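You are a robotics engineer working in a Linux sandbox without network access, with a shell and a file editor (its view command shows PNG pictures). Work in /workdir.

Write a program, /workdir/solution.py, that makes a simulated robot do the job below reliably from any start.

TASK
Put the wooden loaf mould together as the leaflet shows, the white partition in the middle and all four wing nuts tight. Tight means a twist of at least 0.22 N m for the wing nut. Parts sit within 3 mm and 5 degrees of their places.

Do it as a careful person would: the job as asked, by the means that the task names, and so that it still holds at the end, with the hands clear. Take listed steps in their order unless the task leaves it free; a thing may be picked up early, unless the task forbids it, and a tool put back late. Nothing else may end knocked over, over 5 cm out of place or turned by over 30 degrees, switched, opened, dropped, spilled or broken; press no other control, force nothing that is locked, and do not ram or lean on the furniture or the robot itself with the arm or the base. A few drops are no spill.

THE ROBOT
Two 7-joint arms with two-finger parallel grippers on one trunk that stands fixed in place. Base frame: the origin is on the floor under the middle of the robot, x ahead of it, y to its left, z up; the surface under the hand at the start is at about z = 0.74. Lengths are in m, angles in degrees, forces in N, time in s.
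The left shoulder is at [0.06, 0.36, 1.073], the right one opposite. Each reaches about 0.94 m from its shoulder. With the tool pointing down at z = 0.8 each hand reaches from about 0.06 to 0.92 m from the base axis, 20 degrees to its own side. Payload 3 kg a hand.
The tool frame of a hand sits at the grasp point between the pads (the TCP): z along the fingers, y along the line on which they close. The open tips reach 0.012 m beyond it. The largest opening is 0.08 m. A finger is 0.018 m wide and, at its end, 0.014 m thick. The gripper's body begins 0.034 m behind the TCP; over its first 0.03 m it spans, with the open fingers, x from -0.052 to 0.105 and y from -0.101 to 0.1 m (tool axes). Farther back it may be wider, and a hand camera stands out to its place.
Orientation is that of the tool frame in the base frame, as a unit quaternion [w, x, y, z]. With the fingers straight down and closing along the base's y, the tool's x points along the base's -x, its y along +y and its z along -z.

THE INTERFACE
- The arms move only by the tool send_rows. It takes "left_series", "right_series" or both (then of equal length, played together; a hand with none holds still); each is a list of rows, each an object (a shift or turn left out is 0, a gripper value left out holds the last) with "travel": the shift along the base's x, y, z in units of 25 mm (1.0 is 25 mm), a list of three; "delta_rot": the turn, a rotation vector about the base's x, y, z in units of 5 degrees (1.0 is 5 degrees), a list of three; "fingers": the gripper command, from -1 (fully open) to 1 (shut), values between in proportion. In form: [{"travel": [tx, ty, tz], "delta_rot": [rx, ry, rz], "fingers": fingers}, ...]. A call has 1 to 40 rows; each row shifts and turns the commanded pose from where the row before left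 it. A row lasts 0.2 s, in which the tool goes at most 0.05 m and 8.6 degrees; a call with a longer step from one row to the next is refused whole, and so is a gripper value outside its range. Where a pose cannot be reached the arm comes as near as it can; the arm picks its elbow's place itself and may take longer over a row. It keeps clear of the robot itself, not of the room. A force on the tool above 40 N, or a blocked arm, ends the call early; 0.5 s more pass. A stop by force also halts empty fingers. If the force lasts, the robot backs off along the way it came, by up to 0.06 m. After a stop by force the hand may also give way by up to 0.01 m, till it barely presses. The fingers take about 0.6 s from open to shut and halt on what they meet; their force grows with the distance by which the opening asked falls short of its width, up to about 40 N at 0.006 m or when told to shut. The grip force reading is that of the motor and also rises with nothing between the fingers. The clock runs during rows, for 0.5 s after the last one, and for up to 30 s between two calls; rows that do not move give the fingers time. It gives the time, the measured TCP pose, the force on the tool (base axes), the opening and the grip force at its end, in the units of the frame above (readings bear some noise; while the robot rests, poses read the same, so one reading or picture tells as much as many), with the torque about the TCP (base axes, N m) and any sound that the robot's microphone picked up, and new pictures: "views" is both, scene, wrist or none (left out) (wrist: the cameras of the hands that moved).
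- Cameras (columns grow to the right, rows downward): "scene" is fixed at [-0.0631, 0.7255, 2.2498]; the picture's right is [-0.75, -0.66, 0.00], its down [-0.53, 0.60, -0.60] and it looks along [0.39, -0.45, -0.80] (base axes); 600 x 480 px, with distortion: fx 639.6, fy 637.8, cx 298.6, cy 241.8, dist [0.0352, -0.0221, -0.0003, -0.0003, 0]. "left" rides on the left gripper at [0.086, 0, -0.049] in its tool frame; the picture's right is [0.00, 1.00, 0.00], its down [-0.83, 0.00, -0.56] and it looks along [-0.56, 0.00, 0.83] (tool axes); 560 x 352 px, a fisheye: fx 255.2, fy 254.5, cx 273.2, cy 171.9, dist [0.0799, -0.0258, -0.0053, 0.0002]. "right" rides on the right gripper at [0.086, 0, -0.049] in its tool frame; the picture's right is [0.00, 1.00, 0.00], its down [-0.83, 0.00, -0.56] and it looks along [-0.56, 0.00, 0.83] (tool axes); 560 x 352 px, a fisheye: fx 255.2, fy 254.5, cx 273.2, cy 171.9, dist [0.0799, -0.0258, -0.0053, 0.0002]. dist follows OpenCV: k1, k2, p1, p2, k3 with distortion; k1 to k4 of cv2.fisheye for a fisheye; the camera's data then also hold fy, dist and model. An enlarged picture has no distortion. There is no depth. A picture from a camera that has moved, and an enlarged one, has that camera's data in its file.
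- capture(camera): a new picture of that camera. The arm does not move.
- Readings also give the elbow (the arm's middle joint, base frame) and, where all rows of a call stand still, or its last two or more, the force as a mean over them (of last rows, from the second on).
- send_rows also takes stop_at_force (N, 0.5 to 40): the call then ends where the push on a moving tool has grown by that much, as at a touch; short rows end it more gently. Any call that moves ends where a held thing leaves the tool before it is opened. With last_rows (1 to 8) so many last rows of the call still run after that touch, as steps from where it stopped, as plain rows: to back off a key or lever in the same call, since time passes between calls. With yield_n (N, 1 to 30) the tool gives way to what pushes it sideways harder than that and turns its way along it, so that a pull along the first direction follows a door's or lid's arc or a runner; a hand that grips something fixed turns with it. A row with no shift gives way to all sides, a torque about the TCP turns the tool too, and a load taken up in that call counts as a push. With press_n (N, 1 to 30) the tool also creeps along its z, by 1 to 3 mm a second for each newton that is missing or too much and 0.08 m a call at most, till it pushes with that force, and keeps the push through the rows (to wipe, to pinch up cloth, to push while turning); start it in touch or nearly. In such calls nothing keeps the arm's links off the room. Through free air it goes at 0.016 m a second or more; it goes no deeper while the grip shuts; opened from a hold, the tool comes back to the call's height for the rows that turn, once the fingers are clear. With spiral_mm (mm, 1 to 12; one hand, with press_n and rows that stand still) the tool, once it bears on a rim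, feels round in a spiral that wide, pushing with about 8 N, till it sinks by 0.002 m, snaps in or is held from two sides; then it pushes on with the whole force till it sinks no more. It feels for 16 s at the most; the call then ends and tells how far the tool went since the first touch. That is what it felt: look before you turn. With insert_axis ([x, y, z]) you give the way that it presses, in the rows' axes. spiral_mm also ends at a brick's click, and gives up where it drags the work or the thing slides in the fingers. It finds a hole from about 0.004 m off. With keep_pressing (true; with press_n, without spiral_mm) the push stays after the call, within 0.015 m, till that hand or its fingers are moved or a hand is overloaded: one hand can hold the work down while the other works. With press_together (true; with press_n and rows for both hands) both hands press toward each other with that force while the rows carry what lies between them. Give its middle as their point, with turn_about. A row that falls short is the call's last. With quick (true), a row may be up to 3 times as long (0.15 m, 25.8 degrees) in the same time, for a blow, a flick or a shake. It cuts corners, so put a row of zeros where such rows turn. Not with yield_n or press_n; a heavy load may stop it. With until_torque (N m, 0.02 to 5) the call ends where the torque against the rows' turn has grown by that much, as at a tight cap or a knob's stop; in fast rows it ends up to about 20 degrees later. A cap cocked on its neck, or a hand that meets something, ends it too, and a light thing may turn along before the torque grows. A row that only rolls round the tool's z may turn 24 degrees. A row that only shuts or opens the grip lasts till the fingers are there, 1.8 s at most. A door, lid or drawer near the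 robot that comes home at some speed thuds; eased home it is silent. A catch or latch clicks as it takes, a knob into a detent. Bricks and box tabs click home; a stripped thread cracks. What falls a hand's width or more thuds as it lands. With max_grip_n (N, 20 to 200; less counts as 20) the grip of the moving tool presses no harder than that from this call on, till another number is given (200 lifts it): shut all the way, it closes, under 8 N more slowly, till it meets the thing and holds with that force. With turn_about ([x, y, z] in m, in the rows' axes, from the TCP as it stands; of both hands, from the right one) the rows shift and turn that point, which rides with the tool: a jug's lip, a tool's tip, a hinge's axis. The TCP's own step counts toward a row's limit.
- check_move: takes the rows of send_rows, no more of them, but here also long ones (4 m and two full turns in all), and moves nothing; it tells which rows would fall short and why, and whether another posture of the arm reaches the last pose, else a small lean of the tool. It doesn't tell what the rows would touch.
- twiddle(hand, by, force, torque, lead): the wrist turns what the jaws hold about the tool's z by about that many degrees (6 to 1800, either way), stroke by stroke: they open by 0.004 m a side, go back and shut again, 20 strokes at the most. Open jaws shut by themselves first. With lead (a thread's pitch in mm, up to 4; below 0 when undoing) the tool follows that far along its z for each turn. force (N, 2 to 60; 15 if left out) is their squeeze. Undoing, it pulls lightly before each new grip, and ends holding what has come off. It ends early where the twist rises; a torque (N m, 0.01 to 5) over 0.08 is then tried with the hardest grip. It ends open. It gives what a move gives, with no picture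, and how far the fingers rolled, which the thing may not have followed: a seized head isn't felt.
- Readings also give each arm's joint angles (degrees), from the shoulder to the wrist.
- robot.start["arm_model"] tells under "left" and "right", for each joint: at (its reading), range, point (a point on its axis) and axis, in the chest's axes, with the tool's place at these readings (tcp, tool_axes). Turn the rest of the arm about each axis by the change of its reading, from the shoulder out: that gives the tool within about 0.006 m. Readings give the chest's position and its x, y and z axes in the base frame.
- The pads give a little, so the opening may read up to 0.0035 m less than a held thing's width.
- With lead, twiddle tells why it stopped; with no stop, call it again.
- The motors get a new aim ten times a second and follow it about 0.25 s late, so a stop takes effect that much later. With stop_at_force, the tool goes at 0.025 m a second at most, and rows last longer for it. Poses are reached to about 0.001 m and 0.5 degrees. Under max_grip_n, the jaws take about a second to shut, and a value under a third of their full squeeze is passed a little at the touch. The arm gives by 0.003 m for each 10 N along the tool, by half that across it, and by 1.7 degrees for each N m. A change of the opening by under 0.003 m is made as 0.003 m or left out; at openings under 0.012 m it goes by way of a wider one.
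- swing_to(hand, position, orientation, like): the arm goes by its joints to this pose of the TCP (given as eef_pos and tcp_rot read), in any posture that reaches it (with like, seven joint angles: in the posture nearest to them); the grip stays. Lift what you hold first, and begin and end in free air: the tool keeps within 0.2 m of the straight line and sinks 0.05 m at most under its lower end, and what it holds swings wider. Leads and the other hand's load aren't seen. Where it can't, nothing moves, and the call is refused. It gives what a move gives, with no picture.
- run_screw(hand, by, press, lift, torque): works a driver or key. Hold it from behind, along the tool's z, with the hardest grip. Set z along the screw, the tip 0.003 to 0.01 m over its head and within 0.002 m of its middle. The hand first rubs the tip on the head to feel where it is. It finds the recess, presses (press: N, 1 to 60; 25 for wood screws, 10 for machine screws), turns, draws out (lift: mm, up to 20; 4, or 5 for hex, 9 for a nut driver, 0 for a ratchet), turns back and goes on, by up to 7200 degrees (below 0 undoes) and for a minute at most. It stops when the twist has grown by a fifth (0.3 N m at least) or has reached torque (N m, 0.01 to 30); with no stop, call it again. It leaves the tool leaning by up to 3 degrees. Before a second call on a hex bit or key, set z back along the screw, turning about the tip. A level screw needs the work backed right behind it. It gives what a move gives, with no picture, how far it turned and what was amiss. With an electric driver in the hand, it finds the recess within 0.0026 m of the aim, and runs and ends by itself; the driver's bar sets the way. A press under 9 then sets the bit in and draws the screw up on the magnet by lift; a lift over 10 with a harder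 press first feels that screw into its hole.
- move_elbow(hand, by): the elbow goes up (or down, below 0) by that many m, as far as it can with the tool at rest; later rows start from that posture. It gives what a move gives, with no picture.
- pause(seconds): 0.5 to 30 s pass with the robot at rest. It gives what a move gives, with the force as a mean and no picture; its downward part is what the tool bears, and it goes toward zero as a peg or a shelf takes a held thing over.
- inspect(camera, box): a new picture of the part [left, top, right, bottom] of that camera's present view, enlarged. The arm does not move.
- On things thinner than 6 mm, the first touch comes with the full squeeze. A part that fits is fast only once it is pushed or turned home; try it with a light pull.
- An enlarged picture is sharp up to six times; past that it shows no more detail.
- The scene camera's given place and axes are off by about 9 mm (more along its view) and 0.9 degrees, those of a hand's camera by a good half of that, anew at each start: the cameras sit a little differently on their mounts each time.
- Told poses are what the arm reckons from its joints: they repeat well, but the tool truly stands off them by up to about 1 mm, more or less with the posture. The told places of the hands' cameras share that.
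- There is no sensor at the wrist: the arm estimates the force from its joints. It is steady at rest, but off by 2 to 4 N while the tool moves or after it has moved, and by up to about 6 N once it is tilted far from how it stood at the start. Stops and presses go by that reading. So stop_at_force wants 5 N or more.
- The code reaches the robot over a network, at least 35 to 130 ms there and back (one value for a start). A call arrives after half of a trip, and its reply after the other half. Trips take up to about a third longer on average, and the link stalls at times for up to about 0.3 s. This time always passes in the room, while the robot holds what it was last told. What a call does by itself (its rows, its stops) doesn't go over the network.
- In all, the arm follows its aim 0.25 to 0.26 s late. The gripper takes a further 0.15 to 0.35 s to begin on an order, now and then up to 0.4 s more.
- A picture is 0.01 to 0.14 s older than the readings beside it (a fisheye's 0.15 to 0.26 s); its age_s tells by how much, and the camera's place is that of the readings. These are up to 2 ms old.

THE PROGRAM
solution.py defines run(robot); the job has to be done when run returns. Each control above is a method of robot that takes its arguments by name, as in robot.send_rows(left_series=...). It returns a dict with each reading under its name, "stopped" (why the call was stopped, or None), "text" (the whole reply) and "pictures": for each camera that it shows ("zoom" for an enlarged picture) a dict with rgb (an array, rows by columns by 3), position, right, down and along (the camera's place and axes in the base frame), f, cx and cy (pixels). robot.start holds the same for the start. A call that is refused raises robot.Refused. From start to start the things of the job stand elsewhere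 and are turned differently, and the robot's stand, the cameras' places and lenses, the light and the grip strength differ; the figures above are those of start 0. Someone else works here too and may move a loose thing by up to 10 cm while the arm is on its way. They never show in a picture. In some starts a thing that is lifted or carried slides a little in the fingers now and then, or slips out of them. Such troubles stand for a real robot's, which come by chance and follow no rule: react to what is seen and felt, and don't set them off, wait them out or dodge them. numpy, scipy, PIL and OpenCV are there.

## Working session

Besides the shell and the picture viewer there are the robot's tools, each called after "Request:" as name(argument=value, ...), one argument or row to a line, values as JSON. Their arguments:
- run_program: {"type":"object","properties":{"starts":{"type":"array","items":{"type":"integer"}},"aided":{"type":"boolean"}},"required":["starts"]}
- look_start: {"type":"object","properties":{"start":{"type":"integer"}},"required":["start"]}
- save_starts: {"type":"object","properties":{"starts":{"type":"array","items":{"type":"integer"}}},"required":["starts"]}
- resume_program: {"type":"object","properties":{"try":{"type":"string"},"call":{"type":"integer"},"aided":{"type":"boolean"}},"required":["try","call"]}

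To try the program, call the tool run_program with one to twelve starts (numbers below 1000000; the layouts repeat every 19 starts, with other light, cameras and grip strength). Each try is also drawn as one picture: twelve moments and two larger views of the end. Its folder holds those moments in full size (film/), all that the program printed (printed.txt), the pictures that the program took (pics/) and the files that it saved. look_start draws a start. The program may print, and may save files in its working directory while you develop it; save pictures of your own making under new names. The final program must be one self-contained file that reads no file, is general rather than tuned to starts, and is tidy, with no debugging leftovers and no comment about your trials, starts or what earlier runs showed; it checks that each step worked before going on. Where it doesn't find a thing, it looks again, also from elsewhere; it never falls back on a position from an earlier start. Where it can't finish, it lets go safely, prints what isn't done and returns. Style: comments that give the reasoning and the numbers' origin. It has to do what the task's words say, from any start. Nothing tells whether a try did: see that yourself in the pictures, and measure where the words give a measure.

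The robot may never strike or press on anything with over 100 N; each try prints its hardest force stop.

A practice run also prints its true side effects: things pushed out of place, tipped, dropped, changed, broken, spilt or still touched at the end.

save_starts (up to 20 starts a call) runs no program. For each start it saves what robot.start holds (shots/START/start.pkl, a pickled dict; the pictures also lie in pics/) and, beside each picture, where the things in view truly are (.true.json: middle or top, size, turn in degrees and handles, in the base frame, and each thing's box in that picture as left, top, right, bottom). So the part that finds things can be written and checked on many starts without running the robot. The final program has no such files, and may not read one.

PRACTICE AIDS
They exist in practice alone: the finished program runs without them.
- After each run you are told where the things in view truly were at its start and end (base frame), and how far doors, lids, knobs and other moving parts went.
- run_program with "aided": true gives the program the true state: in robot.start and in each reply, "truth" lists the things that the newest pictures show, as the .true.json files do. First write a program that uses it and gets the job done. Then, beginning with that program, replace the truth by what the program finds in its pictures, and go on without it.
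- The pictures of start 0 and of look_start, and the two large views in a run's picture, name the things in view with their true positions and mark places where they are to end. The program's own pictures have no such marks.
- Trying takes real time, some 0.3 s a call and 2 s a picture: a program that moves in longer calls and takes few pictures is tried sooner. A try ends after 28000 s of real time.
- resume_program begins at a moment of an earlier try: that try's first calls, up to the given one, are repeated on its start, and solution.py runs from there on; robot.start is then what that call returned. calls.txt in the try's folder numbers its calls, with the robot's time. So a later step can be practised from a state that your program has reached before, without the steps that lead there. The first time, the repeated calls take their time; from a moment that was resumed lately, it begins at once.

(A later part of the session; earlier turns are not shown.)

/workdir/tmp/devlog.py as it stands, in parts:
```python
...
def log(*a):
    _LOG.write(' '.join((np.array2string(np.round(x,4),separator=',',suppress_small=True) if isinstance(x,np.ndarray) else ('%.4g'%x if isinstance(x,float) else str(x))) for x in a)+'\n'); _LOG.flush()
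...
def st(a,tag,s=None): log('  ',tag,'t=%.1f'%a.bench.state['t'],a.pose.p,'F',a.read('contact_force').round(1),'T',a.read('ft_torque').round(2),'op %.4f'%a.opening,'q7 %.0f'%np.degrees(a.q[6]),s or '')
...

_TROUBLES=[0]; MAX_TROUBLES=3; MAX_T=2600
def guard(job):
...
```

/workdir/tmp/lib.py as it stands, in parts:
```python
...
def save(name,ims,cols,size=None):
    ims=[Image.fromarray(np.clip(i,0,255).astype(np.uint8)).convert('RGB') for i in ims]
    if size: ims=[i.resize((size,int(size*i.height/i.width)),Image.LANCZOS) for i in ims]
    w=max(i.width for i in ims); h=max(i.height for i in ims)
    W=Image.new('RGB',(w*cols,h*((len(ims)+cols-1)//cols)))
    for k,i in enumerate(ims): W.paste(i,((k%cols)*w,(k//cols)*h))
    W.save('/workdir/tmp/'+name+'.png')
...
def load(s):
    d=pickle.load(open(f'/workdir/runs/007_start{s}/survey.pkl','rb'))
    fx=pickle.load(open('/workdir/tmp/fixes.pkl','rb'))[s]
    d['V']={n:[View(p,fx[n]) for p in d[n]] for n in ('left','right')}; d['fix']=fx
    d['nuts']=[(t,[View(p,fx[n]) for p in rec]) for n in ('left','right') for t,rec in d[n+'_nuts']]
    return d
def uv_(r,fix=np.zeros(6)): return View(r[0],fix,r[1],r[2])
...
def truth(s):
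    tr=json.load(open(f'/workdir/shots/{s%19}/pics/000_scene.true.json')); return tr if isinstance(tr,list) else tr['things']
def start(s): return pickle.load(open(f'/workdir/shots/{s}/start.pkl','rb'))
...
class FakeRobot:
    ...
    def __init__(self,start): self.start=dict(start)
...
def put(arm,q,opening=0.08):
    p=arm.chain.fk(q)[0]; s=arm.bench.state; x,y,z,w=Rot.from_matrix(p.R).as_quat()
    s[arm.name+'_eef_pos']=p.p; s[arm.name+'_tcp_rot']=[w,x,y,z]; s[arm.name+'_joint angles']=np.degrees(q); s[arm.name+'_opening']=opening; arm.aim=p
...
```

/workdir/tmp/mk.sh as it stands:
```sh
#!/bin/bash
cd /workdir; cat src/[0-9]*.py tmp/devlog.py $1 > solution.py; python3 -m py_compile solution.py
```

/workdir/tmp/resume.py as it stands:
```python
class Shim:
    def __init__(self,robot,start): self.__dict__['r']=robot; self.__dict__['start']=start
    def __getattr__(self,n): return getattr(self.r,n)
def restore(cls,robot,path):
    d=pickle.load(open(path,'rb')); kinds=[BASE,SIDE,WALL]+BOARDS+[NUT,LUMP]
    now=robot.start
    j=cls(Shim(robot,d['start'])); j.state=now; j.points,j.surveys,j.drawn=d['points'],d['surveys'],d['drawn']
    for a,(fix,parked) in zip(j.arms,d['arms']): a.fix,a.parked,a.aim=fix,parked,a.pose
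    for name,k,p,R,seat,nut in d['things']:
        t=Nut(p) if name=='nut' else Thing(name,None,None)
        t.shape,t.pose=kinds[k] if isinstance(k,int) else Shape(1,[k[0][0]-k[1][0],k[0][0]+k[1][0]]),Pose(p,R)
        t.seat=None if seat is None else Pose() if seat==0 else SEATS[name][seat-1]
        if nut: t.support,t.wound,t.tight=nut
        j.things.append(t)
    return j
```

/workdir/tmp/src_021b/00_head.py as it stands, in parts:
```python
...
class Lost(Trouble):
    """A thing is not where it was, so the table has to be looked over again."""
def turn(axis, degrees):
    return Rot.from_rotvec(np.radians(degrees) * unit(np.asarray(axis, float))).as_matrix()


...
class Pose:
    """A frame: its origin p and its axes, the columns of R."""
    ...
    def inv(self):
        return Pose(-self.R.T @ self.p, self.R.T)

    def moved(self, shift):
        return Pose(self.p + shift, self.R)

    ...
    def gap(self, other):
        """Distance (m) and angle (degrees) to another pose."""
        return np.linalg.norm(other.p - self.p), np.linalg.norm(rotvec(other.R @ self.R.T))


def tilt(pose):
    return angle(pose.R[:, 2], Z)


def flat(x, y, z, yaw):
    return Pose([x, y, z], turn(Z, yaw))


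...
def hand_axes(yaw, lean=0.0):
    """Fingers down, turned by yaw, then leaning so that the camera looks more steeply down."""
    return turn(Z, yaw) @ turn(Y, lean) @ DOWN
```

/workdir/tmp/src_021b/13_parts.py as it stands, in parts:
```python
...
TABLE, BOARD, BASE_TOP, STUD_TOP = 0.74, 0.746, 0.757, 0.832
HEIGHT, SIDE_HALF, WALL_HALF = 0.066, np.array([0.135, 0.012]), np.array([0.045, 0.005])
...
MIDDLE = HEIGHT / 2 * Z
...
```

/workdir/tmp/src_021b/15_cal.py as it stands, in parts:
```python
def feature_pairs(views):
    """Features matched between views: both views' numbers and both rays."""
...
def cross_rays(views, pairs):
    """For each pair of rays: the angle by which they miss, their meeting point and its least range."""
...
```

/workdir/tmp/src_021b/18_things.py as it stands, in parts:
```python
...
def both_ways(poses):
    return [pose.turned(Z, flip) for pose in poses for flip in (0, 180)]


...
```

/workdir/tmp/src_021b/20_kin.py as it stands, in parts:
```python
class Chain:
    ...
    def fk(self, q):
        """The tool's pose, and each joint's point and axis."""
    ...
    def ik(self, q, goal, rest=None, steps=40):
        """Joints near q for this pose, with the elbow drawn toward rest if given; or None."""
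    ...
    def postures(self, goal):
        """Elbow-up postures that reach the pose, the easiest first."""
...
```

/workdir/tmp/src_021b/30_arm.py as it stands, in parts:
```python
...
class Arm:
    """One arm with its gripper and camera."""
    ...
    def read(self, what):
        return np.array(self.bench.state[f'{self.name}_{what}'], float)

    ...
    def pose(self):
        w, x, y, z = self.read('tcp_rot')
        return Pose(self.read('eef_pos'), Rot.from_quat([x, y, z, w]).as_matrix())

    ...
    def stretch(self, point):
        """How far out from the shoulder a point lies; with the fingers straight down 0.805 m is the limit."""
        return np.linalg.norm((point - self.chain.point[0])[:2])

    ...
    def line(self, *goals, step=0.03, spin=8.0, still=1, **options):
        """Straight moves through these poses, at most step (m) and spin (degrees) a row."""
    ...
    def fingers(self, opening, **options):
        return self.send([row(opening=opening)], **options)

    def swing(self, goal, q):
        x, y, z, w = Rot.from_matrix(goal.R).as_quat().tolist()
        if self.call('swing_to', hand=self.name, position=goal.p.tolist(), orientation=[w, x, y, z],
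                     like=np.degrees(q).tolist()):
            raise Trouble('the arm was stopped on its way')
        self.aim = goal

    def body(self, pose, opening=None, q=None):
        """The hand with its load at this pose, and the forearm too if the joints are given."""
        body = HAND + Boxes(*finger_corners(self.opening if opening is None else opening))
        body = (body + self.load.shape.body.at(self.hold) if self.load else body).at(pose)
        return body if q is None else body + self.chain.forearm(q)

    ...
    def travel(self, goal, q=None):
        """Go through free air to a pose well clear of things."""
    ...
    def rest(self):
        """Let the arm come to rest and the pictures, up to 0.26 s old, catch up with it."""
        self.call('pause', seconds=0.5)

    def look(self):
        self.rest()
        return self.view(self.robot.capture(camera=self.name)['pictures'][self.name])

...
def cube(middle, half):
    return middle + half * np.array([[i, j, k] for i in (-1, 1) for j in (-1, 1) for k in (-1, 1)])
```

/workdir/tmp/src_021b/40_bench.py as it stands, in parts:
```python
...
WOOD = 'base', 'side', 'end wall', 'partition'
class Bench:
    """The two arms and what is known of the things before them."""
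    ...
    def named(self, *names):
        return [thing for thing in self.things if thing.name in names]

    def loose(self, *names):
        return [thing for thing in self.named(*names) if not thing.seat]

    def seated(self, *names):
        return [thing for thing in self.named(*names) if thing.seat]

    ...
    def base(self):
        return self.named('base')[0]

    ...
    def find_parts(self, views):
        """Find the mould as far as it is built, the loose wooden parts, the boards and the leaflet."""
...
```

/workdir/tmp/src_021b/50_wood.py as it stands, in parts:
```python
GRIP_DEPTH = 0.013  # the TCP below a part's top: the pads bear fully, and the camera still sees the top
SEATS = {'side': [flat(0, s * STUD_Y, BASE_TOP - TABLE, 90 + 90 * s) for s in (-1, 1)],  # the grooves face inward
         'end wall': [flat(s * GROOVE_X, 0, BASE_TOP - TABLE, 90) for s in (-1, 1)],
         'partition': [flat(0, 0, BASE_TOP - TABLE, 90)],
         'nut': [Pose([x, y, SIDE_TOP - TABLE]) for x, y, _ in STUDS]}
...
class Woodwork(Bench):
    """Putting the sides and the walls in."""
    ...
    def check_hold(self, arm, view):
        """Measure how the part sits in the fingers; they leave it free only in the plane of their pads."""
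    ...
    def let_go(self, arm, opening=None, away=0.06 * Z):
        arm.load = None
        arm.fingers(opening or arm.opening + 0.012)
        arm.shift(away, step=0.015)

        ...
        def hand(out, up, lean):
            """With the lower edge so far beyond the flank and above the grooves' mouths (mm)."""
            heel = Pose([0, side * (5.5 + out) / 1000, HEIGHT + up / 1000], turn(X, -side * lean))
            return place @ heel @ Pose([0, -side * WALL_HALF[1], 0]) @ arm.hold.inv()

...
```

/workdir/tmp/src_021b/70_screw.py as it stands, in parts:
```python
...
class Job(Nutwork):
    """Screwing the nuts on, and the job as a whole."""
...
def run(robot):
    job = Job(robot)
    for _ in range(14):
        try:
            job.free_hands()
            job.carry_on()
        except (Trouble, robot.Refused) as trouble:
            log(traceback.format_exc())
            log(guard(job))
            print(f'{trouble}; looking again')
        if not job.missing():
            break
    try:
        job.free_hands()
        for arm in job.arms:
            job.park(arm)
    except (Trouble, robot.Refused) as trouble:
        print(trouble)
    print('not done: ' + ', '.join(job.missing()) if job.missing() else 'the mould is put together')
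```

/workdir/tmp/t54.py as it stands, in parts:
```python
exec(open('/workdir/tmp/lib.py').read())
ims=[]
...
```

```bash
cd /workdir; python3 - <<'E'
p='tmp/devlog.py'; s=open(p).read()
s=s[:s.index('_TROUBLES=[0]')]+'''_TROUBLES=[0]; MAX_TROUBLES=14; MAX_T=4500
class Guard(BaseException): pass
def guard(job):
    _TROUBLES[0]+=1
    if _TROUBLES[0]>=MAX_TROUBLES or job.state['t']>MAX_T: raise Guard('dev guard')
    return 'TROUBLE %d t %.0f'%(_TROUBLES[0],job.state['t'])
def why():
    tb=traceback.extract_tb(sys.exc_info()[2])
    return 'EXC '+' > '.join(f.name for f in tb[1:])+': '+str(sys.exc_info()[1])[:200]
import sys
_run=run
def run(robot):
    global print
    print=lambda *a: log('PRINT',*a)
    try: _run(robot)
    except Guard as g: log('GUARD',g)
    except Exception: log(traceback.format_exc()); sys.stdout.write('CRASH\\n')
'''
open(p,'w').write(s)
p='src/70_screw.py'; s=open(p).read()
s=s.replace("log(traceback.format_exc())","log(why())")
open(p,'w').write(s)
E
cat > tmp/e60.py <<'E'

# wood only, with drops
MAX_TROUBLES=8; MAX_T=1900
_H=dict(rng=None,armed=None,todo=None)
_take=Woodwork.take; _send=Arm.send; _survey=Bench.survey
def take(self,arm,part,*a):
    if _H['rng'] is None:
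        _H['rng']=np.random.default_rng(int(abs(self.robot.start['left_eef_pos'][0])*1e5)+SEED); _H['todo']=[_H['rng'].integers(2),2+_H['rng'].integers(3)]
    n=len(self.seated(*WOOD))-1
    _take(self,arm,part,*a)
    if n in _H['todo'] and tilt(part.pose)<5: _H['todo'].remove(n); _H['armed']=_H['rng'].uniform(0.05,DEPTH)
def send(self,rows,**o):
    if _H['armed'] and self.load:
        k=max(1,int(len(rows)*_H['armed'])); _H['armed']=None; lost,self.load=self.load,None
        rows=[dict(r) for r in rows[:k+2]]; rows[k-1]['fingers']=0.0
        _send(self,rows,**o); self.rest(); lost.pose=Pose(lost.pose.p,self.pose.R@self.hold.R)
        log('DROP',lost.name,self.pose.p); raise Lost('harness drop')
    return _send(self,rows,**o)
def show(self):
    for t in self.robot.capture(camera='scene').get('truth',[]):
        if any(w in t['name'] for w in ('side','wall','partition')): log('   truth',{k:v for k,v in t.items() if k not in ('box','size','handles')})
def survey(self):
    try: _survey(self)
    finally:
        if self.surveys>1: show(self)
Woodwork.take=take; Arm.send=send; Bench.survey=survey
_cp=checkpoint
def checkpoint(j,name):
    _cp(j,name)
    if name=='walls': raise Guard('wood done')
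SEED=0; DEPTH=0.7
E
tmp/mk.sh tmp/e60.py; python3 -c "
import json; print(json.load(open('/workdir/shots/0/pics/000_scene.true.json')))" | cut -c1-900
```

```text
{'time_s': 0.0, 'things': [{'name': 'studded base board', 'centre': [0.628, -0.056, 0.786], 'size': [0.29, 0.14, 0.092], 'yaw': -35.0, 'tilt': 0, 'foot_top_z': [0.74, 0.832], 'box': [254, 268, 293, 320]}, {'name': 'grooved side', 'centre': [0.619, 0.203, 0.779], 'size': [0.27, 0.024, 0.066], 'yaw': -7.0, 'tilt': 0, 'foot_top_z': [0.746, 0.812], 'box': [180, 287, 253, 371]}, {'name': 'end wall', 'centre': [0.671, 0.299, 0.779], 'size': [0.01, 0.09, 0.066], 'yaw': -97.0, 'tilt': 0, 'foot_top_z': [0.746, 0.812], 'box': [161, 323, 188, 360]}, {'name': 'grooved side', 'centre': [0.64, -0.276, 0.779], 'size': [0.27, 0.024, 0.066], 'yaw': -6.0, 'tilt': 0, 'foot_top_z': [0.746, 0.812], 'box': [290, 185, 360, 254]}, {'name': 'end wall', 'centre': [0.671, -0.357, 0.779], 'size': [0.01, 0.09, 0.066], 'yaw': -96.0, 'tilt': 0, 'foot_top_z': [0.746, 0.812], 'box': [320, 182, 344, 214]}, {'name': 'loaf
```

Request:
run_program(
  starts=[0,2,5,8,10,12],
  aided=true,
)

```text
start 0: the program ran to its end; ended at 597 s after 345 calls; force stops 0; side effects: none; picture: runs/022_start0/film.png
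truly, at the start (base frame, m): studded base board middle [0.628, -0.056, 0.786], turned -35.0 degrees; grooved side middle [0.619, 0.203, 0.779], turned -7.0 degrees; end wall middle [0.671, 0.299, 0.779], turned -97.0 degrees; grooved side middle [0.64, -0.276, 0.779], turned -6.0 degrees; end wall middle [0.671, -0.357, 0.779], turned -96.0 degrees; loaf partition middle [0.663, -0.427, 0.779], turned -96.0 degrees; wing nut middle [0.751, 0.263, 0.752], turned 167.0 degrees; wing nut middle [0.664, 0.386, 0.749], turned -172.0 degrees; wing nut middle [0.495, -0.311, 0.752], turned -62.0 degrees; wing nut middle [0.741, -0.371, 0.752], turned -90.0 degrees; right mould parts board middle [0.632, -0.348, 0.749], turned -96.0 degrees; left mould parts board middle [0.627, 0.274, 0.749], turned -97.0 degrees
truly, at the end (base frame, m): studded base board middle [0.615, -0.055, 0.786], turned -35.0 degrees; grooved side middle [0.585, 0.197, 0.881], turned -102.0 degrees; end wall middle [0.67, 0.299, 0.779], turned -97.0 degrees; grooved side middle [0.584, -0.098, 0.79], turned -35.0 degrees; end wall middle [0.671, -0.357, 0.779], turned -96.0 degrees; loaf partition middle [0.663, -0.427, 0.779], turned -96.0 degrees; wing nut middle [0.75, 0.263, 0.752], turned 167.0 degrees; wing nut middle [0.663, 0.387, 0.749], turned -173.0 degrees; wing nut middle [0.495, -0.311, 0.752], turned -62.0 degrees; wing nut middle [0.741, -0.371, 0.752], turned -90.0 degrees; left mould parts board middle [0.626, 0.275, 0.749], turned -97.0 degrees; loaf mould leaflet middle [0.931, -0.065, 0.873], turned -89.0 degrees

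start 2: the program ran to its end; ended at 902 s after 527 calls; force stops 0; side effects: none; picture: runs/022_start2/film.png
truly, at the start (base frame, m): studded base board middle [0.62, -0.03, 0.786], turned -90.0 degrees; grooved side middle [0.623, 0.2, 0.779], turned -162.0 degrees; end wall middle [0.608, 0.303, 0.779], turned -90.0 degrees; grooved side middle [0.739, -0.252, 0.779], turned 83.0 degrees; end wall middle [0.64, -0.329, 0.779], turned -95.0 degrees; loaf partition middle [0.634, -0.399, 0.779], turned -95.0 degrees; wing nut middle [0.433, 0.304, 0.752], turned 175.0 degrees; wing nut middle [0.609, 0.354, 0.752], turned -83.0 degrees; wing nut middle [0.646, -0.226, 0.752], turned -68.0 degrees; wing nut middle [0.529, -0.422, 0.751], turned 17.0 degrees; right mould parts board middle [0.6, -0.321, 0.749], turned -95.0 degrees; left mould parts board middle [0.568, 0.273, 0.749], turned -90.0 degrees; loaf mould leaflet middle [0.905, -0.148, 0.873], turned -83.0 degrees
truly, at the end (base frame, m): studded base board middle [0.619, -0.03, 0.786], turned -90.0 degrees; grooved side middle [0.566, -0.03, 0.79], turned -90.0 degrees; end wall middle [0.608, 0.303, 0.779], turned -90.0 degrees; grooved side middle [0.753, -0.073, 0.773], turned 109.0 degrees; end wall middle [0.64, -0.329, 0.779], turned -95.0 degrees; loaf partition middle [0.634, -0.399, 0.779], turned -95.0 degrees; wing nut middle [0.432, 0.304, 0.752], turned 175.0 degrees; wing nut middle [0.609, 0.355, 0.752], turned -83.0 degrees; wing nut middle [0.646, -0.226, 0.752], turned -68.0 degrees; wing nut middle [0.529, -0.422, 0.751], turned 17.0 degrees; right mould parts board middle [0.6, -0.321, 0.749], turned -95.0 degrees

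start 5: the program ran to its end; ended at 911 s after 525 calls; force stops 0; side effects: none; picture: runs/022_start5/film.png
truly, at the start (base frame, m): studded base board middle [0.698, 0.058, 0.786], turned -86.0 degrees; grooved side middle [0.725, 0.422, 0.779], turned 177.0 degrees; end wall middle [0.7, 0.386, 0.779], turned -93.0 degrees; grooved side middle [0.671, -0.162, 0.779], turned -3.0 degrees; end wall middle [0.706, -0.242, 0.779], turned -93.0 degrees; loaf partition middle [0.702, -0.311, 0.779], turned -93.0 degrees; wing nut middle [0.541, 0.396, 0.752], turned 176.0 degrees; wing nut middle [0.736, 0.473, 0.746], turned -98.0 degrees; wing nut middle [0.507, -0.138, 0.747], turned -78.0 degrees; wing nut middle [0.617, -0.254, 0.752], turned 151.0 degrees; left mould parts board middle [0.659, 0.359, 0.749], turned -93.0 degrees; right mould parts board middle [0.666, -0.234, 0.749], turned -93.0 degrees
truly, at the end (base frame, m): studded base board middle [0.699, 0.058, 0.786], turned -86.0 degrees; grooved side middle [0.685, 0.262, 0.827], turned 126.0 degrees; end wall middle [0.7, 0.391, 0.779], turned -93.0 degrees; grooved side middle [0.646, 0.055, 0.79], turned -86.0 degrees; end wall middle [0.706, -0.242, 0.779], turned -93.0 degrees; loaf partition middle [0.702, -0.311, 0.779], turned -93.0 degrees; wing nut middle [0.539, 0.396, 0.752], turned 176.0 degrees; wing nut middle [0.736, 0.473, 0.746], turned -98.0 degrees; wing nut middle [0.507, -0.138, 0.747], turned -78.0 degrees; wing nut middle [0.617, -0.254, 0.752], turned 151.0 degrees; right mould parts board middle [0.666, -0.234, 0.749], turned -93.0 degrees

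start 8: the program ran to its end; ended at 600 s after 336 calls; force stops 0; side effects: none; picture: runs/022_start8/film.png
truly, at the start (base frame, m): studded base board middle [0.571, 0.087, 0.786], turned 80.0 degrees; grooved side middle [0.495, 0.32, 0.779], turned -2.0 degrees; end wall middle [0.538, 0.421, 0.779], turned -92.0 degrees; grooved side middle [0.51, -0.166, 0.779], turned -8.0 degrees; end wall middle [0.539, -0.248, 0.779], turned -98.0 degrees; loaf partition middle [0.529, -0.317, 0.779], turned -98.0 degrees; wing nut middle [0.421, 0.24, 0.746], turned 104.0 degrees; wing nut middle [0.428, 0.516, 0.746], turned 52.0 degrees; wing nut middle [0.633, -0.244, 0.752], turned 161.0 degrees; wing nut middle [0.428, -0.321, 0.752], turned -38.0 degrees; right mould parts board middle [0.5, -0.238, 0.749], turned -98.0 degrees; loaf mould leaflet middle [0.832, 0.192, 0.873], turned -76.0 degrees; left mould parts board middle [0.497, 0.392, 0.749], turned -92.0 degrees
truly, at the end (base frame, m): studded base board middle [0.571, 0.087, 0.786], turned 80.0 degrees; grooved side middle [0.49, 0.312, 0.881], turned -79.0 degrees; end wall middle [0.537, 0.425, 0.779], turned -92.0 degrees; grooved side middle [0.51, -0.166, 0.779], turned -8.0 degrees; end wall middle [0.539, -0.248, 0.779], turned -98.0 degrees; loaf partition middle [0.529, -0.317, 0.779], turned -98.0 degrees; wing nut middle [0.404, 0.258, 0.746], turned 104.0 degrees; wing nut middle [0.428, 0.516, 0.746], turned 52.0 degrees; wing nut middle [0.633, -0.244, 0.752], turned 161.0 degrees; wing nut middle [0.428, -0.321, 0.752], turned -38.0 degrees; left mould parts board middle [0.497, 0.392, 0.749], turned -92.0 degrees; loaf mould leaflet middle [0.832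, 0.192, 0.873], turned -76.0 degrees

start 10: the program ran to its end; ended at 1044 s after 583 calls; force stops 0; side effects: none; picture: runs/022_start10/film.png
truly, at the start (base frame, m): studded base board middle [0.622, -0.049, 0.786], turned 89.0 degrees; grooved side middle [0.463, 0.139, 0.779], turned -113.0 degrees; end wall middle [0.615, 0.29, 0.779], turned -90.0 degrees; grooved side middle [0.602, -0.286, 0.779], turned -13.0 degrees; end wall middle [0.624, -0.37, 0.779], turned -103.0 degrees; loaf partition middle [0.609, -0.438, 0.779], turned -103.0 degrees; wing nut middle [0.707, 0.279, 0.752], turned 21.0 degrees; wing nut middle [0.703, 0.329, 0.752], turned 153.0 degrees; wing nut middle [0.455, -0.161, 0.746], turned -19.0 degrees; wing nut middle [0.533, -0.377, 0.752], turned 30.0 degrees; right mould parts board middle [0.586, -0.356, 0.749], turned -103.0 degrees; left mould parts board middle [0.574, 0.26, 0.749], turned -90.0 degrees
truly, at the end (base frame, m): studded base board middle [0.622, -0.049, 0.786], turned 89.0 degrees; grooved side middle [0.569, -0.048, 0.79], turned -91.0 degrees; end wall middle [0.615, 0.29, 0.779], turned -90.0 degrees; grooved side middle [0.665, -0.292, 0.881], turned -79.0 degrees; end wall middle [0.623, -0.4, 0.763], turned -138.0 degrees; loaf partition middle [0.608, -0.443, 0.779], turned -103.0 degrees; wing nut middle [0.708, 0.279, 0.752], turned 21.0 degrees; wing nut middle [0.704, 0.328, 0.752], turned 153.0 degrees; wing nut middle [0.455, -0.161, 0.746], turned -19.0 degrees; wing nut middle [0.533, -0.377, 0.752], turned 30.0 degrees; right mould parts board middle [0.586, -0.357, 0.749], turned -103.0 degrees

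start 12: the program ran to its end; ended at 1046 s after 561 calls; force stops 0; side effects: none; picture: runs/022_start12/film.png
truly, at the start (base frame, m): studded base board middle [0.654, 0.07, 0.786], turned -80.0 degrees; grooved side middle [0.592, 0.279, 0.779], turned 11.0 degrees; end wall middle [0.661, 0.421, 0.779], turned -82.0 degrees; grooved side middle [0.486, -0.301, 0.779], turned -89.0 degrees; end wall middle [0.647, -0.241, 0.779], turned -80.0 degrees; loaf partition middle [0.66, -0.31, 0.779], turned -80.0 degrees; wing nut middle [0.731, 0.37, 0.752], turned 48.0 degrees; wing nut middle [0.469, 0.403, 0.751], turned -161.0 degrees; wing nut middle [0.564, -0.134, 0.749], turned -155.0 degrees; wing nut middle [0.566, -0.291, 0.752], turned 108.0 degrees; right mould parts board middle [0.607, -0.243, 0.749], turned -80.0 degrees; left mould parts board middle [0.626, 0.386, 0.749], turned -82.0 degrees
truly, at the end (base frame, m): studded base board middle [0.654, 0.07, 0.786], turned -80.0 degrees; grooved side middle [0.606, 0.301, 0.881], turned 55.0 degrees; end wall middle [0.661, 0.421, 0.779], turned -82.0 degrees; grooved side middle [0.603, 0.062, 0.79], turned -80.0 degrees; end wall middle [0.647, -0.241, 0.779], turned -80.0 degrees; loaf partition middle [0.66, -0.31, 0.779], turned -80.0 degrees; wing nut middle [0.732, 0.371, 0.752], turned 48.0 degrees; wing nut middle [0.469, 0.403, 0.751], turned -161.0 degrees; wing nut middle [0.564, -0.134, 0.749], turned -155.0 degrees; wing nut middle [0.566, -0.291, 0.752], turned 108.0 degrees; right mould parts board middle [0.607, -0.243, 0.749], turned -80.0 degrees
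```

```bash
cd /workdir; cat > tmp/fl.sh <<'E'
#!/bin/bash
# fallen-wood digest
for r in "$@"; do echo "== $r"; sed -n '/DROP\|slipped/,$p' runs/$r/log.txt | grep -E 'DROP|EXC|FALLEN|STAND|SLIDE|aside|stood|on it|slid|GUARD|Error|truth.*tilt.: [1-9]|^(side|end wall|partition) ' | sed -E "s/'//g; s/name: //; s/centre: //; s/foot_top_z.*//; s/EXC carry_on > //" | cut -c1-170 | awk '!s[$0]++'; done
E
chmod +x tmp/fl.sh; tmp/fl.sh 022_start{0,2,5,8,10,12}
```

```text
== 022_start0
put_next > take > take > shift > line > send > send > call: the side slipped out of the fingers
side right [0.   ,0.   ,0.053] 0.04 0.9339
side left [0.   ,0.   ,0.053] 0.04 1.706
DROP side [0.7272,0.0211,0.9071]
put_next > put_side > travel > line > send: harness drop
FALLEN side [ 0.7271,-0.0185, 0.7653] [ 0.08,-1.  ,-0.  ] 0.5142
   truth {grooved side, [0.745, 0.021, 0.763], yaw: -115.0, tilt: 91, 
STAND side left lean 29 [ 0.015 ,-0.0067, 0.033 ] 0.08 [11.,59.,16.,64.,16.,62.,78.]
   aside [0.715,0.09 ,0.875] lean 66 [   3.,  32.,  15., 108., 108.,  37.,-141.]
stand_up > put_aside > travel > line > send > send > call: the side slipped out of the fingers
FALLEN side [0.6927,0.0041,0.7652] [ 0.09,-1.  ,-0.03] 0.6197
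   truth {grooved side, [0.692, 0.004, 0.766], yaw: -94.0, tilt: 93, 
STAND side left lean 19 [-0.03  ,-0.0037, 0.033 ] 0.08 [ 32., 54.,  1., 66.,-17., 71.,-54.]
   aside [0.5842,0.1971,0.881 ] lean 66 [  22.,  62.,  -1.,  53., -10., 130.,-191.]
   stood -0.1 t=591.4 [0.5871,0.1957,0.8509] F [ 0.9,-0.2,-2.9] T [-0.03, 0.47,-0.14] op 0.0660 q7 -185 
STAND side left lean 78 [-0.   , 0.   , 0.055] 0.038 [ 47., 33.,  3.,114.,-68., 92.,-31.]
stand_up > take > take > grasp > travel > route: there is no clear way for the hand
   truth {grooved side, [0.585, 0.197, 0.881], yaw: -102.0, tilt: 90, 
survey > survey > park > travel > route: there is no clear way for the hand
GUARD dev guard
== 022_start2
DROP side [ 0.7449,-0.0797, 0.9049]
put_next > put_side > travel > line > send: harness drop
stand_up > slide_out: no hand can take the side
GUARD dev guard
== 022_start5
DROP side [0.6793,0.167 ,0.9197]
put_next > put_side > travel > line > send: harness drop
   truth {grooved side, [0.685, 0.262, 0.827], yaw: 126.0, tilt: 22, 
   truth {end wall, [0.7, 0.391, 0.779], yaw: -93.0, tilt: 9, 
survey > survey > find_parts > find_parts: not all the wooden parts were found
GUARD dev guard
== 022_start8
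DROP side [0.4942,0.3198,0.9206]
put_next > put_side > travel > line > send: harness drop
FALLEN side [0.5058,0.2954,0.7617] [ 0.04, 0.99,-0.11] 0.6792
   truth {grooved side, [0.506, 0.295, 0.761], yaw: 45.0, tilt: 96, 
   truth {end wall, [0.537, 0.425, 0.779], yaw: -92.0, tilt: 9, 
STAND side left lean 11 [0.03  ,0.0107,0.033 ] 0.08 [  2., 15.,  2.,132.,  4., 44., 47.]
   aside [0.4937,0.3105,0.881 ] lean 78 [  -9.,  -1., -10., 155.,  95.,  74.,-154.]
   stood 0.5 t=267.4 [0.488,0.32 ,0.911] F [0.3,3.4,2.3] T [ 0.37,-0.06,-0.14] op 0.0660 q7 -161 
STAND side left lean 78 [-0.   , 0.   , 0.055] 0.038 [  24.,   2.,  23., 167.,-101.,  76., -12.]
stand_up > put_aside: there is no place to put the side down
FALLEN side [0.4927,0.3118,0.9139] [ 1., 0.,-0.] 0.4636
   truth {grooved side, [0.493, 0.312, 0.881], yaw: -79.0, tilt: 90, 
STAND side left lean 78 [-0.   , 0.   , 0.055] 0.038 [ 20., -8., 27.,169.,-98., 71.,-18.]
FALLEN side [0.4909,0.3122,0.9452] [ 1., 0.,-0.] 0.445
   truth {grooved side, [0.491, 0.312, 0.881], yaw: -84.0, tilt: 90, 
STAND side left lean 78 [-0.03 , 0.   , 0.055] 0.038 [ 20., -9., 28.,170.,-97., 71.,-18.]
   truth {grooved side, [0.49, 0.312, 0.881], yaw: -79.0, tilt: 90, 
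survey > survey > park > travel > route: there is no clear way for the hand
GUARD dev guard
== 022_start10
DROP side [ 0.6939,-0.1978, 0.9269]
put_next > put_side > travel > line > send: harness drop
FALLEN side [ 0.7213,-0.2363, 0.7555] [-0.04, 1.  , 0.01] 0.6788
FALLEN end wall [ 0.6226,-0.4008, 0.7623] [ 0.02,-1.  , 0.01] 0.7084
   truth {grooved side, [0.721, -0.237, 0.757], yaw: 71.0, tilt: 90, 
   truth {end wall, [0.623, -0.4, 0.763], yaw: -142.0, tilt: 90, 
   truth {loaf partition, [0.608, -0.443, 0.779], yaw: -103.0, tilt: 9, 
STAND side right lean 22 [-0.    , 0.0037, 0.033 ] 0.08 [ -5., 34., 12.,109., 27., 30., 90.]
   aside [ 0.6655,-0.2908, 0.881 ] lean 66 [ -20.,  47.,  15.,  80.,  38.,  99.,-135.]
   stood 0.8 t=305.2 [ 0.6675,-0.2935, 0.8824] F [ 2.6, 2.2,-1.7] T [-0.43,-0.17, 0.44] op 0.0660 q7 -135 
STAND side right lean 66 [ 0.   ,-0.   , 0.056] 0.038 [  -3.,   6.,  -2., 147., 132.,  45.,-158.]
stand_up > put_aside: there is no place to put the side down
FALLEN side [ 0.6661,-0.2919, 0.9134] [-1., 0., 0.] 0.4419
FALLEN end wall [ 0.6228,-0.4008, 0.7619] [-0.02, 1.  , 0.02] 0.6928
   truth {grooved side, [0.666, -0.292, 0.881], yaw: -109.0, tilt: 90, 
   truth {end wall, [0.623, -0.4, 0.763], yaw: -139.0, tilt: 90, 
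STAND side right lean 66 [ 0.   ,-0.   , 0.056] 0.038 [  -2.,   1.,  -2., 147., 130.,  42.,-154.]
stand_up > take > take > grasp: the side has been moved
FALLEN side [ 0.6661,-0.2919, 0.9127] [-1., 0., 0.] 0.4356
FALLEN end wall [ 0.6227,-0.401 , 0.7619] [-0.02, 1.  , 0.02] 0.7028
STAND side right lean 66 [ 0.   ,-0.   , 0.056] 0.038 [  -2.,   1.,  -2., 147., 130.,  42.,-153.]
FALLEN end wall [ 0.6227,-0.4006, 0.7624] [-0.02, 1.  , 0.  ] 0.6383
   truth {grooved side, [0.665, -0.292, 0.881], yaw: -79.0, tilt: 90, 
   truth {end wall, [0.623, -0.4, 0.763], yaw: -138.0, tilt: 90, 
survey > survey > find_parts > find_parts: not all the wooden parts were found
FALLEN end wall [ 0.6229,-0.4011, 0.7615] [-0.02, 1.  , 0.02] 0.6018
FALLEN end wall [ 0.6228,-0.4009, 0.7619] [-0.02, 1.  , 0.02] 0.6357
FALLEN end wall [ 0.6226,-0.4009, 0.7621] [-0.01, 1.  , 0.01] 0.6406
GUARD dev guard
== 022_start12
DROP side [0.7205,0.2307,1.2463]
put_next > put_side > travel > line > send: harness drop
FALLEN side [0.7662,0.3045,0.7574] [-0.,-1., 0.] 0.6273
   truth {grooved side, [0.766, 0.305, 0.758], yaw: 21.0, tilt: 90, 
STAND side left lean 24 [ 0.    ,-0.0037, 0.033 ] 0.073 [  16.,  35., -11., 113., -24.,  13.,-128.]
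   aside [0.6059,0.3001,0.881 ] lean 66 [  -9.,  13.,   1., 135.,  95.,  58.,-145.]
   stood -1.0 t=326.9 [0.6049,0.3025,0.8801] F [ 2.8,-0.3, 1.7] T [ 0.2 ,-0.04,-0.02] op 0.0659 q7 -150 
STAND side left lean 78 [0.   ,0.   ,0.055] 0.038 [  22.,  11.,  11., 152.,-113.,  73., -17.]
stand_up > put_aside: there is no place to put the side down
   truth {grooved side, [0.606, 0.301, 0.881], yaw: 55.0, tilt: 90, 
survey > survey > find_parts > find_parts: not all the wooden parts were found
GUARD dev guard
```

```bash
cd /workdir; grep -n 'travel' runs/022_start12/log.txt | head -12; cat > tmp/rp.py <<'E'
exec(open('/workdir/tmp/lib.py').read())
LOG=log
def quiet(*a): pass
def views_of(run,n): return [uv_(r,fix) for r,fix in pickle.load(open(f'/workdir/runs/{run}/survey{n}.pkl','rb'))]
def parked(j):
    for a in j.arms: put(a,a.chain.postures(Pose([0.33,0.52*a.sign,1.08],hand_axes(25*a.sign)))[0])
def first(run):
    s=int(run.split('start')[1]); j=Job.__new__(Job); Woodwork.__init__(j,FakeRobot(start(s%19))); j.duds=[]; parked(j)
    V=views_of(run,1)
    for h in (V[:7],V[7:]):
        miss,pts,near=cross_rays(h,feature_pairs(h)); j.points=np.r_[j.points,pts[(np.abs(miss)<0.002)&(near>0.12)&(near<0.9)&(pts[:,2]<1.03)]]
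    j.find_parts(V); return j
def sketch(j,part=None,extra=()):
    img=np.full((375,600,3),255,np.uint8)
    for b,col in [(t.body,(255,0,0) if t is part else (0,0,255) if t.name=='nut' else (0,0,0)) for t in j.things]+[(b,(0,160,0)) for b in extra]:
        for m,h,a in zip(b.middle,b.half,b.axes):
            c=m+cube(0*X,h)@a; uv=np.stack([(0.6-c[:,1])/0.002,(1.0-c[:,0])/0.002],1)
            cv2.polylines(img,[cv2.convexHull(np.int32(uv))],True,col,1)
    return img
E
cat > tmp/t55.py <<'E'
exec(open('/workdir/tmp/rp.py').read())
log=quiet
j=first('022_start2'); sides=j.named('side'); sides[0].seat=min(SEATS['side'],key=lambda s:(j.base.pose@s).p[0]); j.handled=sides[1]
j.find_parts(views_of('022_start2',2)); part=j.loose('side')[0]; LOG(part.pose.p,tilt(part.pose),part.support)
for arm in j.arms:
    LOG(arm.name,arm.stretch(part.pose.p))
    for along in (0,0.04,-0.04,0.08,-0.08):
      for yaw in (0,180):
        hold = Pose([along, 0, HEIGHT - GRIP_DEPTH], hand_axes(yaw)).inv(); g=part.pose@hold.inv()
        LOG(along,yaw,[(t.name,round(arm.body(g,0.034).gap(t.body),4)) for t in j.things if t is not part and arm.body(g,0.034).gap(t.body)<0.005])
    break
V=views_of('022_start2',2); save('a',[sketch(j,part),V[8].rgb,V[10].rgb,V[11].rgb],2)
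E
python3 tmp/t55.py
```

```text
1:   travel t 3.8 [0.33,0.52,1.08] off 0.1 0.1 elbow 0.01 sunk 0.00 q7 1 
2:   travel t 7.9 [ 0.33,-0.52, 1.08] off 0.3 0.2 elbow 0.03 sunk 0.00 q7 4 
4:   travel t 50.9 [0.33,0.52,1.08] off 0.5 0.3 elbow 0.02 sunk 0.00 q7 2 
18:   travel t 113.9 [ 0.4855,-0.3016, 0.8881] off 0.5 0.3 elbow 0.00 sunk 0.00 q7 -0 
24:   travel t 128.4 [ 0.5378,-0.0009, 0.9059] off 0.7 0.1 elbow 0.00 sunk -0.00 q7 -1 
32:   travel t 147.2 [ 0.33,-0.52, 1.08] off 0.5 0.4 elbow 0.08 sunk 0.02 q7 11 
33:   travel t 153.1 [0.6111,0.2827,0.8886] off 1.3 0.5 elbow 0.12 sunk 0.03 q7 25 
40:EXC carry_on > put_next > put_side > travel > line > send: harness drop
43:   travel t 176.3 [0.33,0.52,1.08] off 0.5 0.2 elbow 0.22 sunk 0.04 q7 -32 
44:   travel t 220.1 [0.33,0.52,1.08] off 0.5 0.3 elbow 0.01 sunk 0.00 q7 2 
114:   travel t 294.6 [ 0.33,-0.52, 1.08] off 0.5 0.1 elbow 0.01 sunk 0.00 q7 2 
115:   travel t 300.7 [0.7323,0.2909,0.8434] off 0.9 0.3 elbow 0.05 sunk 0.01 q7 -23 
[ 0.753 ,-0.0731, 0.7404] 0.2562 0.7351
left 0.8173
0 0 [('base', 0.0003), ('leaflet', -0.0151)]
0 180 [('base', 0.0003), ('leaflet', -0.0151)]
0.04 0 [('leaflet', -0.0075)]
0.04 180 [('leaflet', -0.0075)]
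-0.04 0 [('base', -0.002), ('leaflet', -0.0227)]
-0.04 180 [('base', -0.002), ('leaflet', -0.0227)]
0.08 0 [('leaflet', 0.0001)]
0.08 180 [('base', 0.0025), ('leaflet', 0.0001)]
-0.08 0 [('base', -0.002), ('leaflet', -0.0302)]
-0.08 180 [('base', -0.002), ('leaflet', -0.0302)]
```

View /workdir/tmp/a.png

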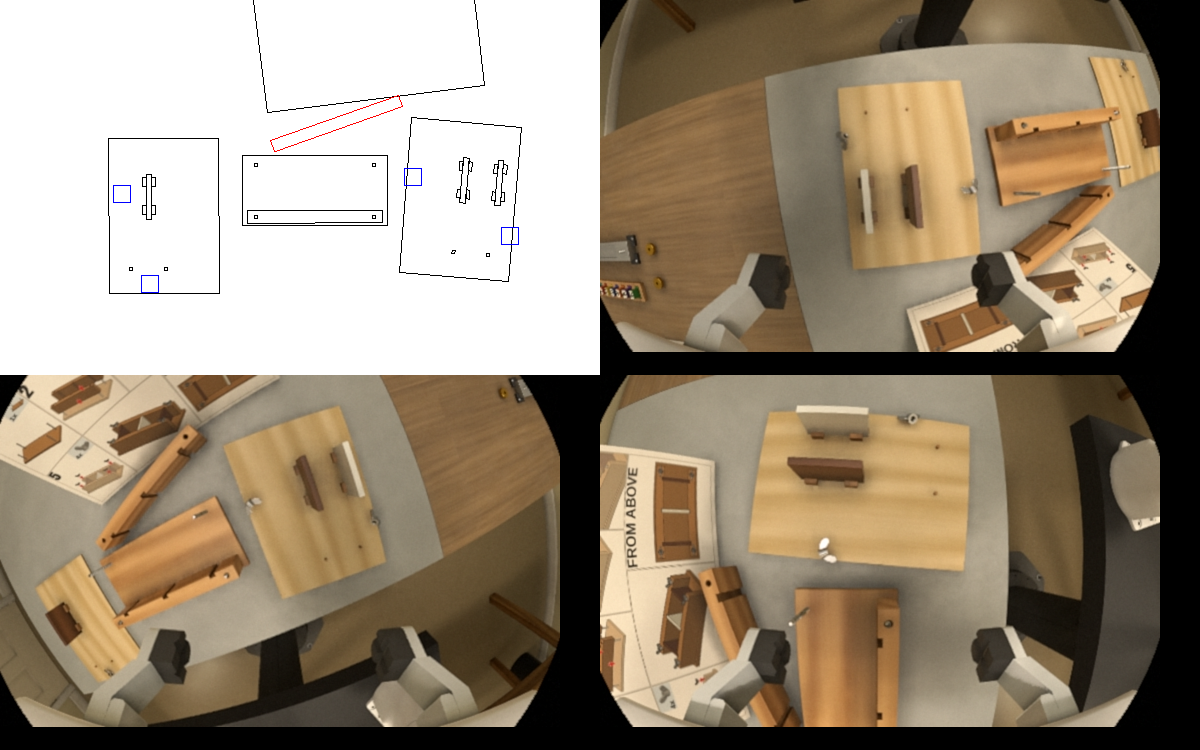

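```bash
cd /workdir; cat > tmp/e61.py <<'E'

def tr(robot,word,near):
    T=[t for t in robot.capture(camera='scene').get('truth',[])+robot.capture(camera='left').get('truth',[]) if word in t['name']]
    t=min(T,key=lambda t:np.linalg.norm(np.array(t['centre'])-near)); log('   truth',t['centre'],t['yaw'],t['tilt']); return t
def _run(robot):
    j=Job(robot); j.survey(); arm=j.arms[0]; part=max(j.named('side'),key=lambda s:s.pose.p[1]); home=part.pose
    s=-np.sign(part.pose.R[0,0])
    for along in (0.06,0.09,0.118):
        hold=Pose([s*along,0,HEIGHT-GRIP_DEPTH],hand_axes(0 if s<0 else 180)).inv()
        j.take(arm,part,hold,0.04); st(arm,'lifted %.3f'%along); log(arm.read('finger_force')); tr(robot,'side',part.pose(MIDDLE))
        arm.shift(0.08*Z); arm.shift(-0.06*Y); arm.shift(0.06*Y); arm.shift(-0.06*Z); j.check_hold(arm,arm.look()); tr(robot,'side',part.pose(MIDDLE))
        arm.line(home@hold.inv(),step=0.005,stop_at_force=8); part.pose=home; j.let_go(arm)
    hold=Pose([0,0,HEIGHT-GRIP_DEPTH],hand_axes(0 if s<0 else 180)).inv()
    j.take(arm,part,hold,0.04)
    mid=np.mean([b.pose.p for b in j.named('board')],0); mid[0]=min(b.pose.p[0] for b in j.named('board'))-0.09; log(mid)
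    place=flat(mid[0],mid[1],TABLE+0.008,90)@Pose(R=turn(X,30)); place=min(both_ways([place]),key=lambda p:p.gap(home)[1])
    arm.travel((place@hold.inv()).moved(0.06*Z)); arm.line(place@hold.inv(),step=0.01); j.let_go(arm,0.08,0.12*Z)
    for k,(force,lean,shift) in enumerate(((8,0,0.04*Y),(15,0,-0.04*Y),(10,30,0.04*Y),(10,30,-0.02*X))):
        t=tr(robot,'side',mid); top=np.array(t['centre'])+0.012*Z; R=hand_axes(0,lean); hand=Pose(top-R@[-0.009*np.sign(lean),0,0.0124],R)
        arm.travel(hand.moved(0.07*Z)); arm.fingers(0); arm.line(hand.moved(0.02*Z),step=0.02,still=0)
        arm.line(hand.moved(-0.012*Z),step=0.003,stop_at_force=7); st(arm,'on it %.1f'%((arm.pose.p-hand.p)[2]*1000))
        arm.shift(shift,step=0.005,press_n=force,insert_axis=[0,0,-1]); st(arm,'slid',j.state['text'][:200]); arm.shift(0.06*Z,step=0.02)
    tr(robot,'side',mid)
    q=arm.chain.postures(Pose([0.5,0.2,1.0],hand_axes(40,70)))[0]
    for d in (0,0.3,-0.3):
        q2=arm.chain.ik(q+d*np.array([1,0,-1,0,0,0,0]),Pose([0.5,0.2,1.0+d/10],hand_axes(40,70))); arm.swing(arm.chain.fk(q2)[0],q2); log('swing',np.degrees(q2).round(),np.degrees(arm.q-q2).round(1),j.state['t'])
E
tmp/mk.sh tmp/e61.py
```

```text
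(no output)
```

Request:
run_program(
  starts=[8,12],
  aided=true,
)

```text
start 8: the program ran to its end; ended at 187 s after 142 calls; force stops 0; side effects: none; picture: runs/023_start8/film.png
truly, at the start (base frame, m): studded base board middle [0.571, 0.087, 0.786], turned 80.0 degrees; grooved side middle [0.495, 0.32, 0.779], turned -2.0 degrees; end wall middle [0.538, 0.421, 0.779], turned -92.0 degrees; grooved side middle [0.51, -0.166, 0.779], turned -8.0 degrees; end wall middle [0.539, -0.248, 0.779], turned -98.0 degrees; loaf partition middle [0.529, -0.317, 0.779], turned -98.0 degrees; wing nut middle [0.421, 0.24, 0.746], turned 104.0 degrees; wing nut middle [0.428, 0.516, 0.746], turned 52.0 degrees; wing nut middle [0.633, -0.244, 0.752], turned 161.0 degrees; wing nut middle [0.428, -0.321, 0.752], turned -38.0 degrees; right mould parts board middle [0.5, -0.238, 0.749], turned -98.0 degrees; loaf mould leaflet middle [0.832, 0.192, 0.873], turned -76.0 degrees; left mould parts board middle [0.497, 0.392, 0.749], turned -92.0 degrees
truly, at the end (base frame, m): studded base board middle [0.571, 0.087, 0.786], turned 80.0 degrees; grooved side middle [0.49, 0.277, 0.752], turned 0.0 degrees; end wall middle [0.529, 0.461, 0.779], turned -87.0 degrees; grooved side middle [0.51, -0.166, 0.779], turned -8.0 degrees; end wall middle [0.539, -0.248, 0.779], turned -98.0 degrees; loaf partition middle [0.529, -0.317, 0.779], turned -98.0 degrees; wing nut middle [0.429, 0.168, 0.746], turned -132.0 degrees; wing nut middle [0.417, 0.539, 0.747], turned 27.0 degrees; wing nut middle [0.633, -0.244, 0.752], turned 161.0 degrees; wing nut middle [0.428, -0.321, 0.752], turned -38.0 degrees; left mould parts board middle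 [0.49, 0.429, 0.749], turned -87.0 degrees; loaf mould leaflet middle [0.832, 0.192, 0.873], turned -76.0 degrees
CRASH

start 12: the program ran to its end; ended at 199 s after 142 calls; force stops 0; side effects: none; picture: runs/023_start12/film.png
truly, at the start (base frame, m): studded base board middle [0.654, 0.07, 0.786], turned -80.0 degrees; grooved side middle [0.592, 0.279, 0.779], turned 11.0 degrees; end wall middle [0.661, 0.421, 0.779], turned -82.0 degrees; grooved side middle [0.486, -0.301, 0.779], turned -89.0 degrees; end wall middle [0.647, -0.241, 0.779], turned -80.0 degrees; loaf partition middle [0.66, -0.31, 0.779], turned -80.0 degrees; wing nut middle [0.731, 0.37, 0.752], turned 48.0 degrees; wing nut middle [0.469, 0.403, 0.751], turned -161.0 degrees; wing nut middle [0.564, -0.134, 0.749], turned -155.0 degrees; wing nut middle [0.566, -0.291, 0.752], turned 108.0 degrees; right mould parts board middle [0.607, -0.243, 0.749], turned -80.0 degrees; left mould parts board middle [0.626, 0.386, 0.749], turned -82.0 degrees
truly, at the end (base frame, m): studded base board middle [0.654, 0.07, 0.786], turned -80.0 degrees; grooved side middle [0.592, 0.279, 0.773], turned 11.0 degrees; end wall middle [0.657, 0.447, 0.779], turned -79.0 degrees; grooved side middle [0.486, -0.301, 0.779], turned -89.0 degrees; end wall middle [0.647, -0.241, 0.779], turned -80.0 degrees; loaf partition middle [0.66, -0.31, 0.779], turned -80.0 degrees; wing nut middle [0.73, 0.4, 0.752], turned 50.0 degrees; wing nut middle [0.466, 0.418, 0.751], turned -154.0 degrees; wing nut middle [0.564, -0.134, 0.749], turned -155.0 degrees; wing nut middle [0.566, -0.291, 0.752], turned 108.0 degrees; left mould parts board middle [0.624, 0.411, 0.749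], turned -79.0 degrees; loaf mould leaflet middle [0.946, 0.075, 0.873], turned -99.0 degrees
CRASH
```

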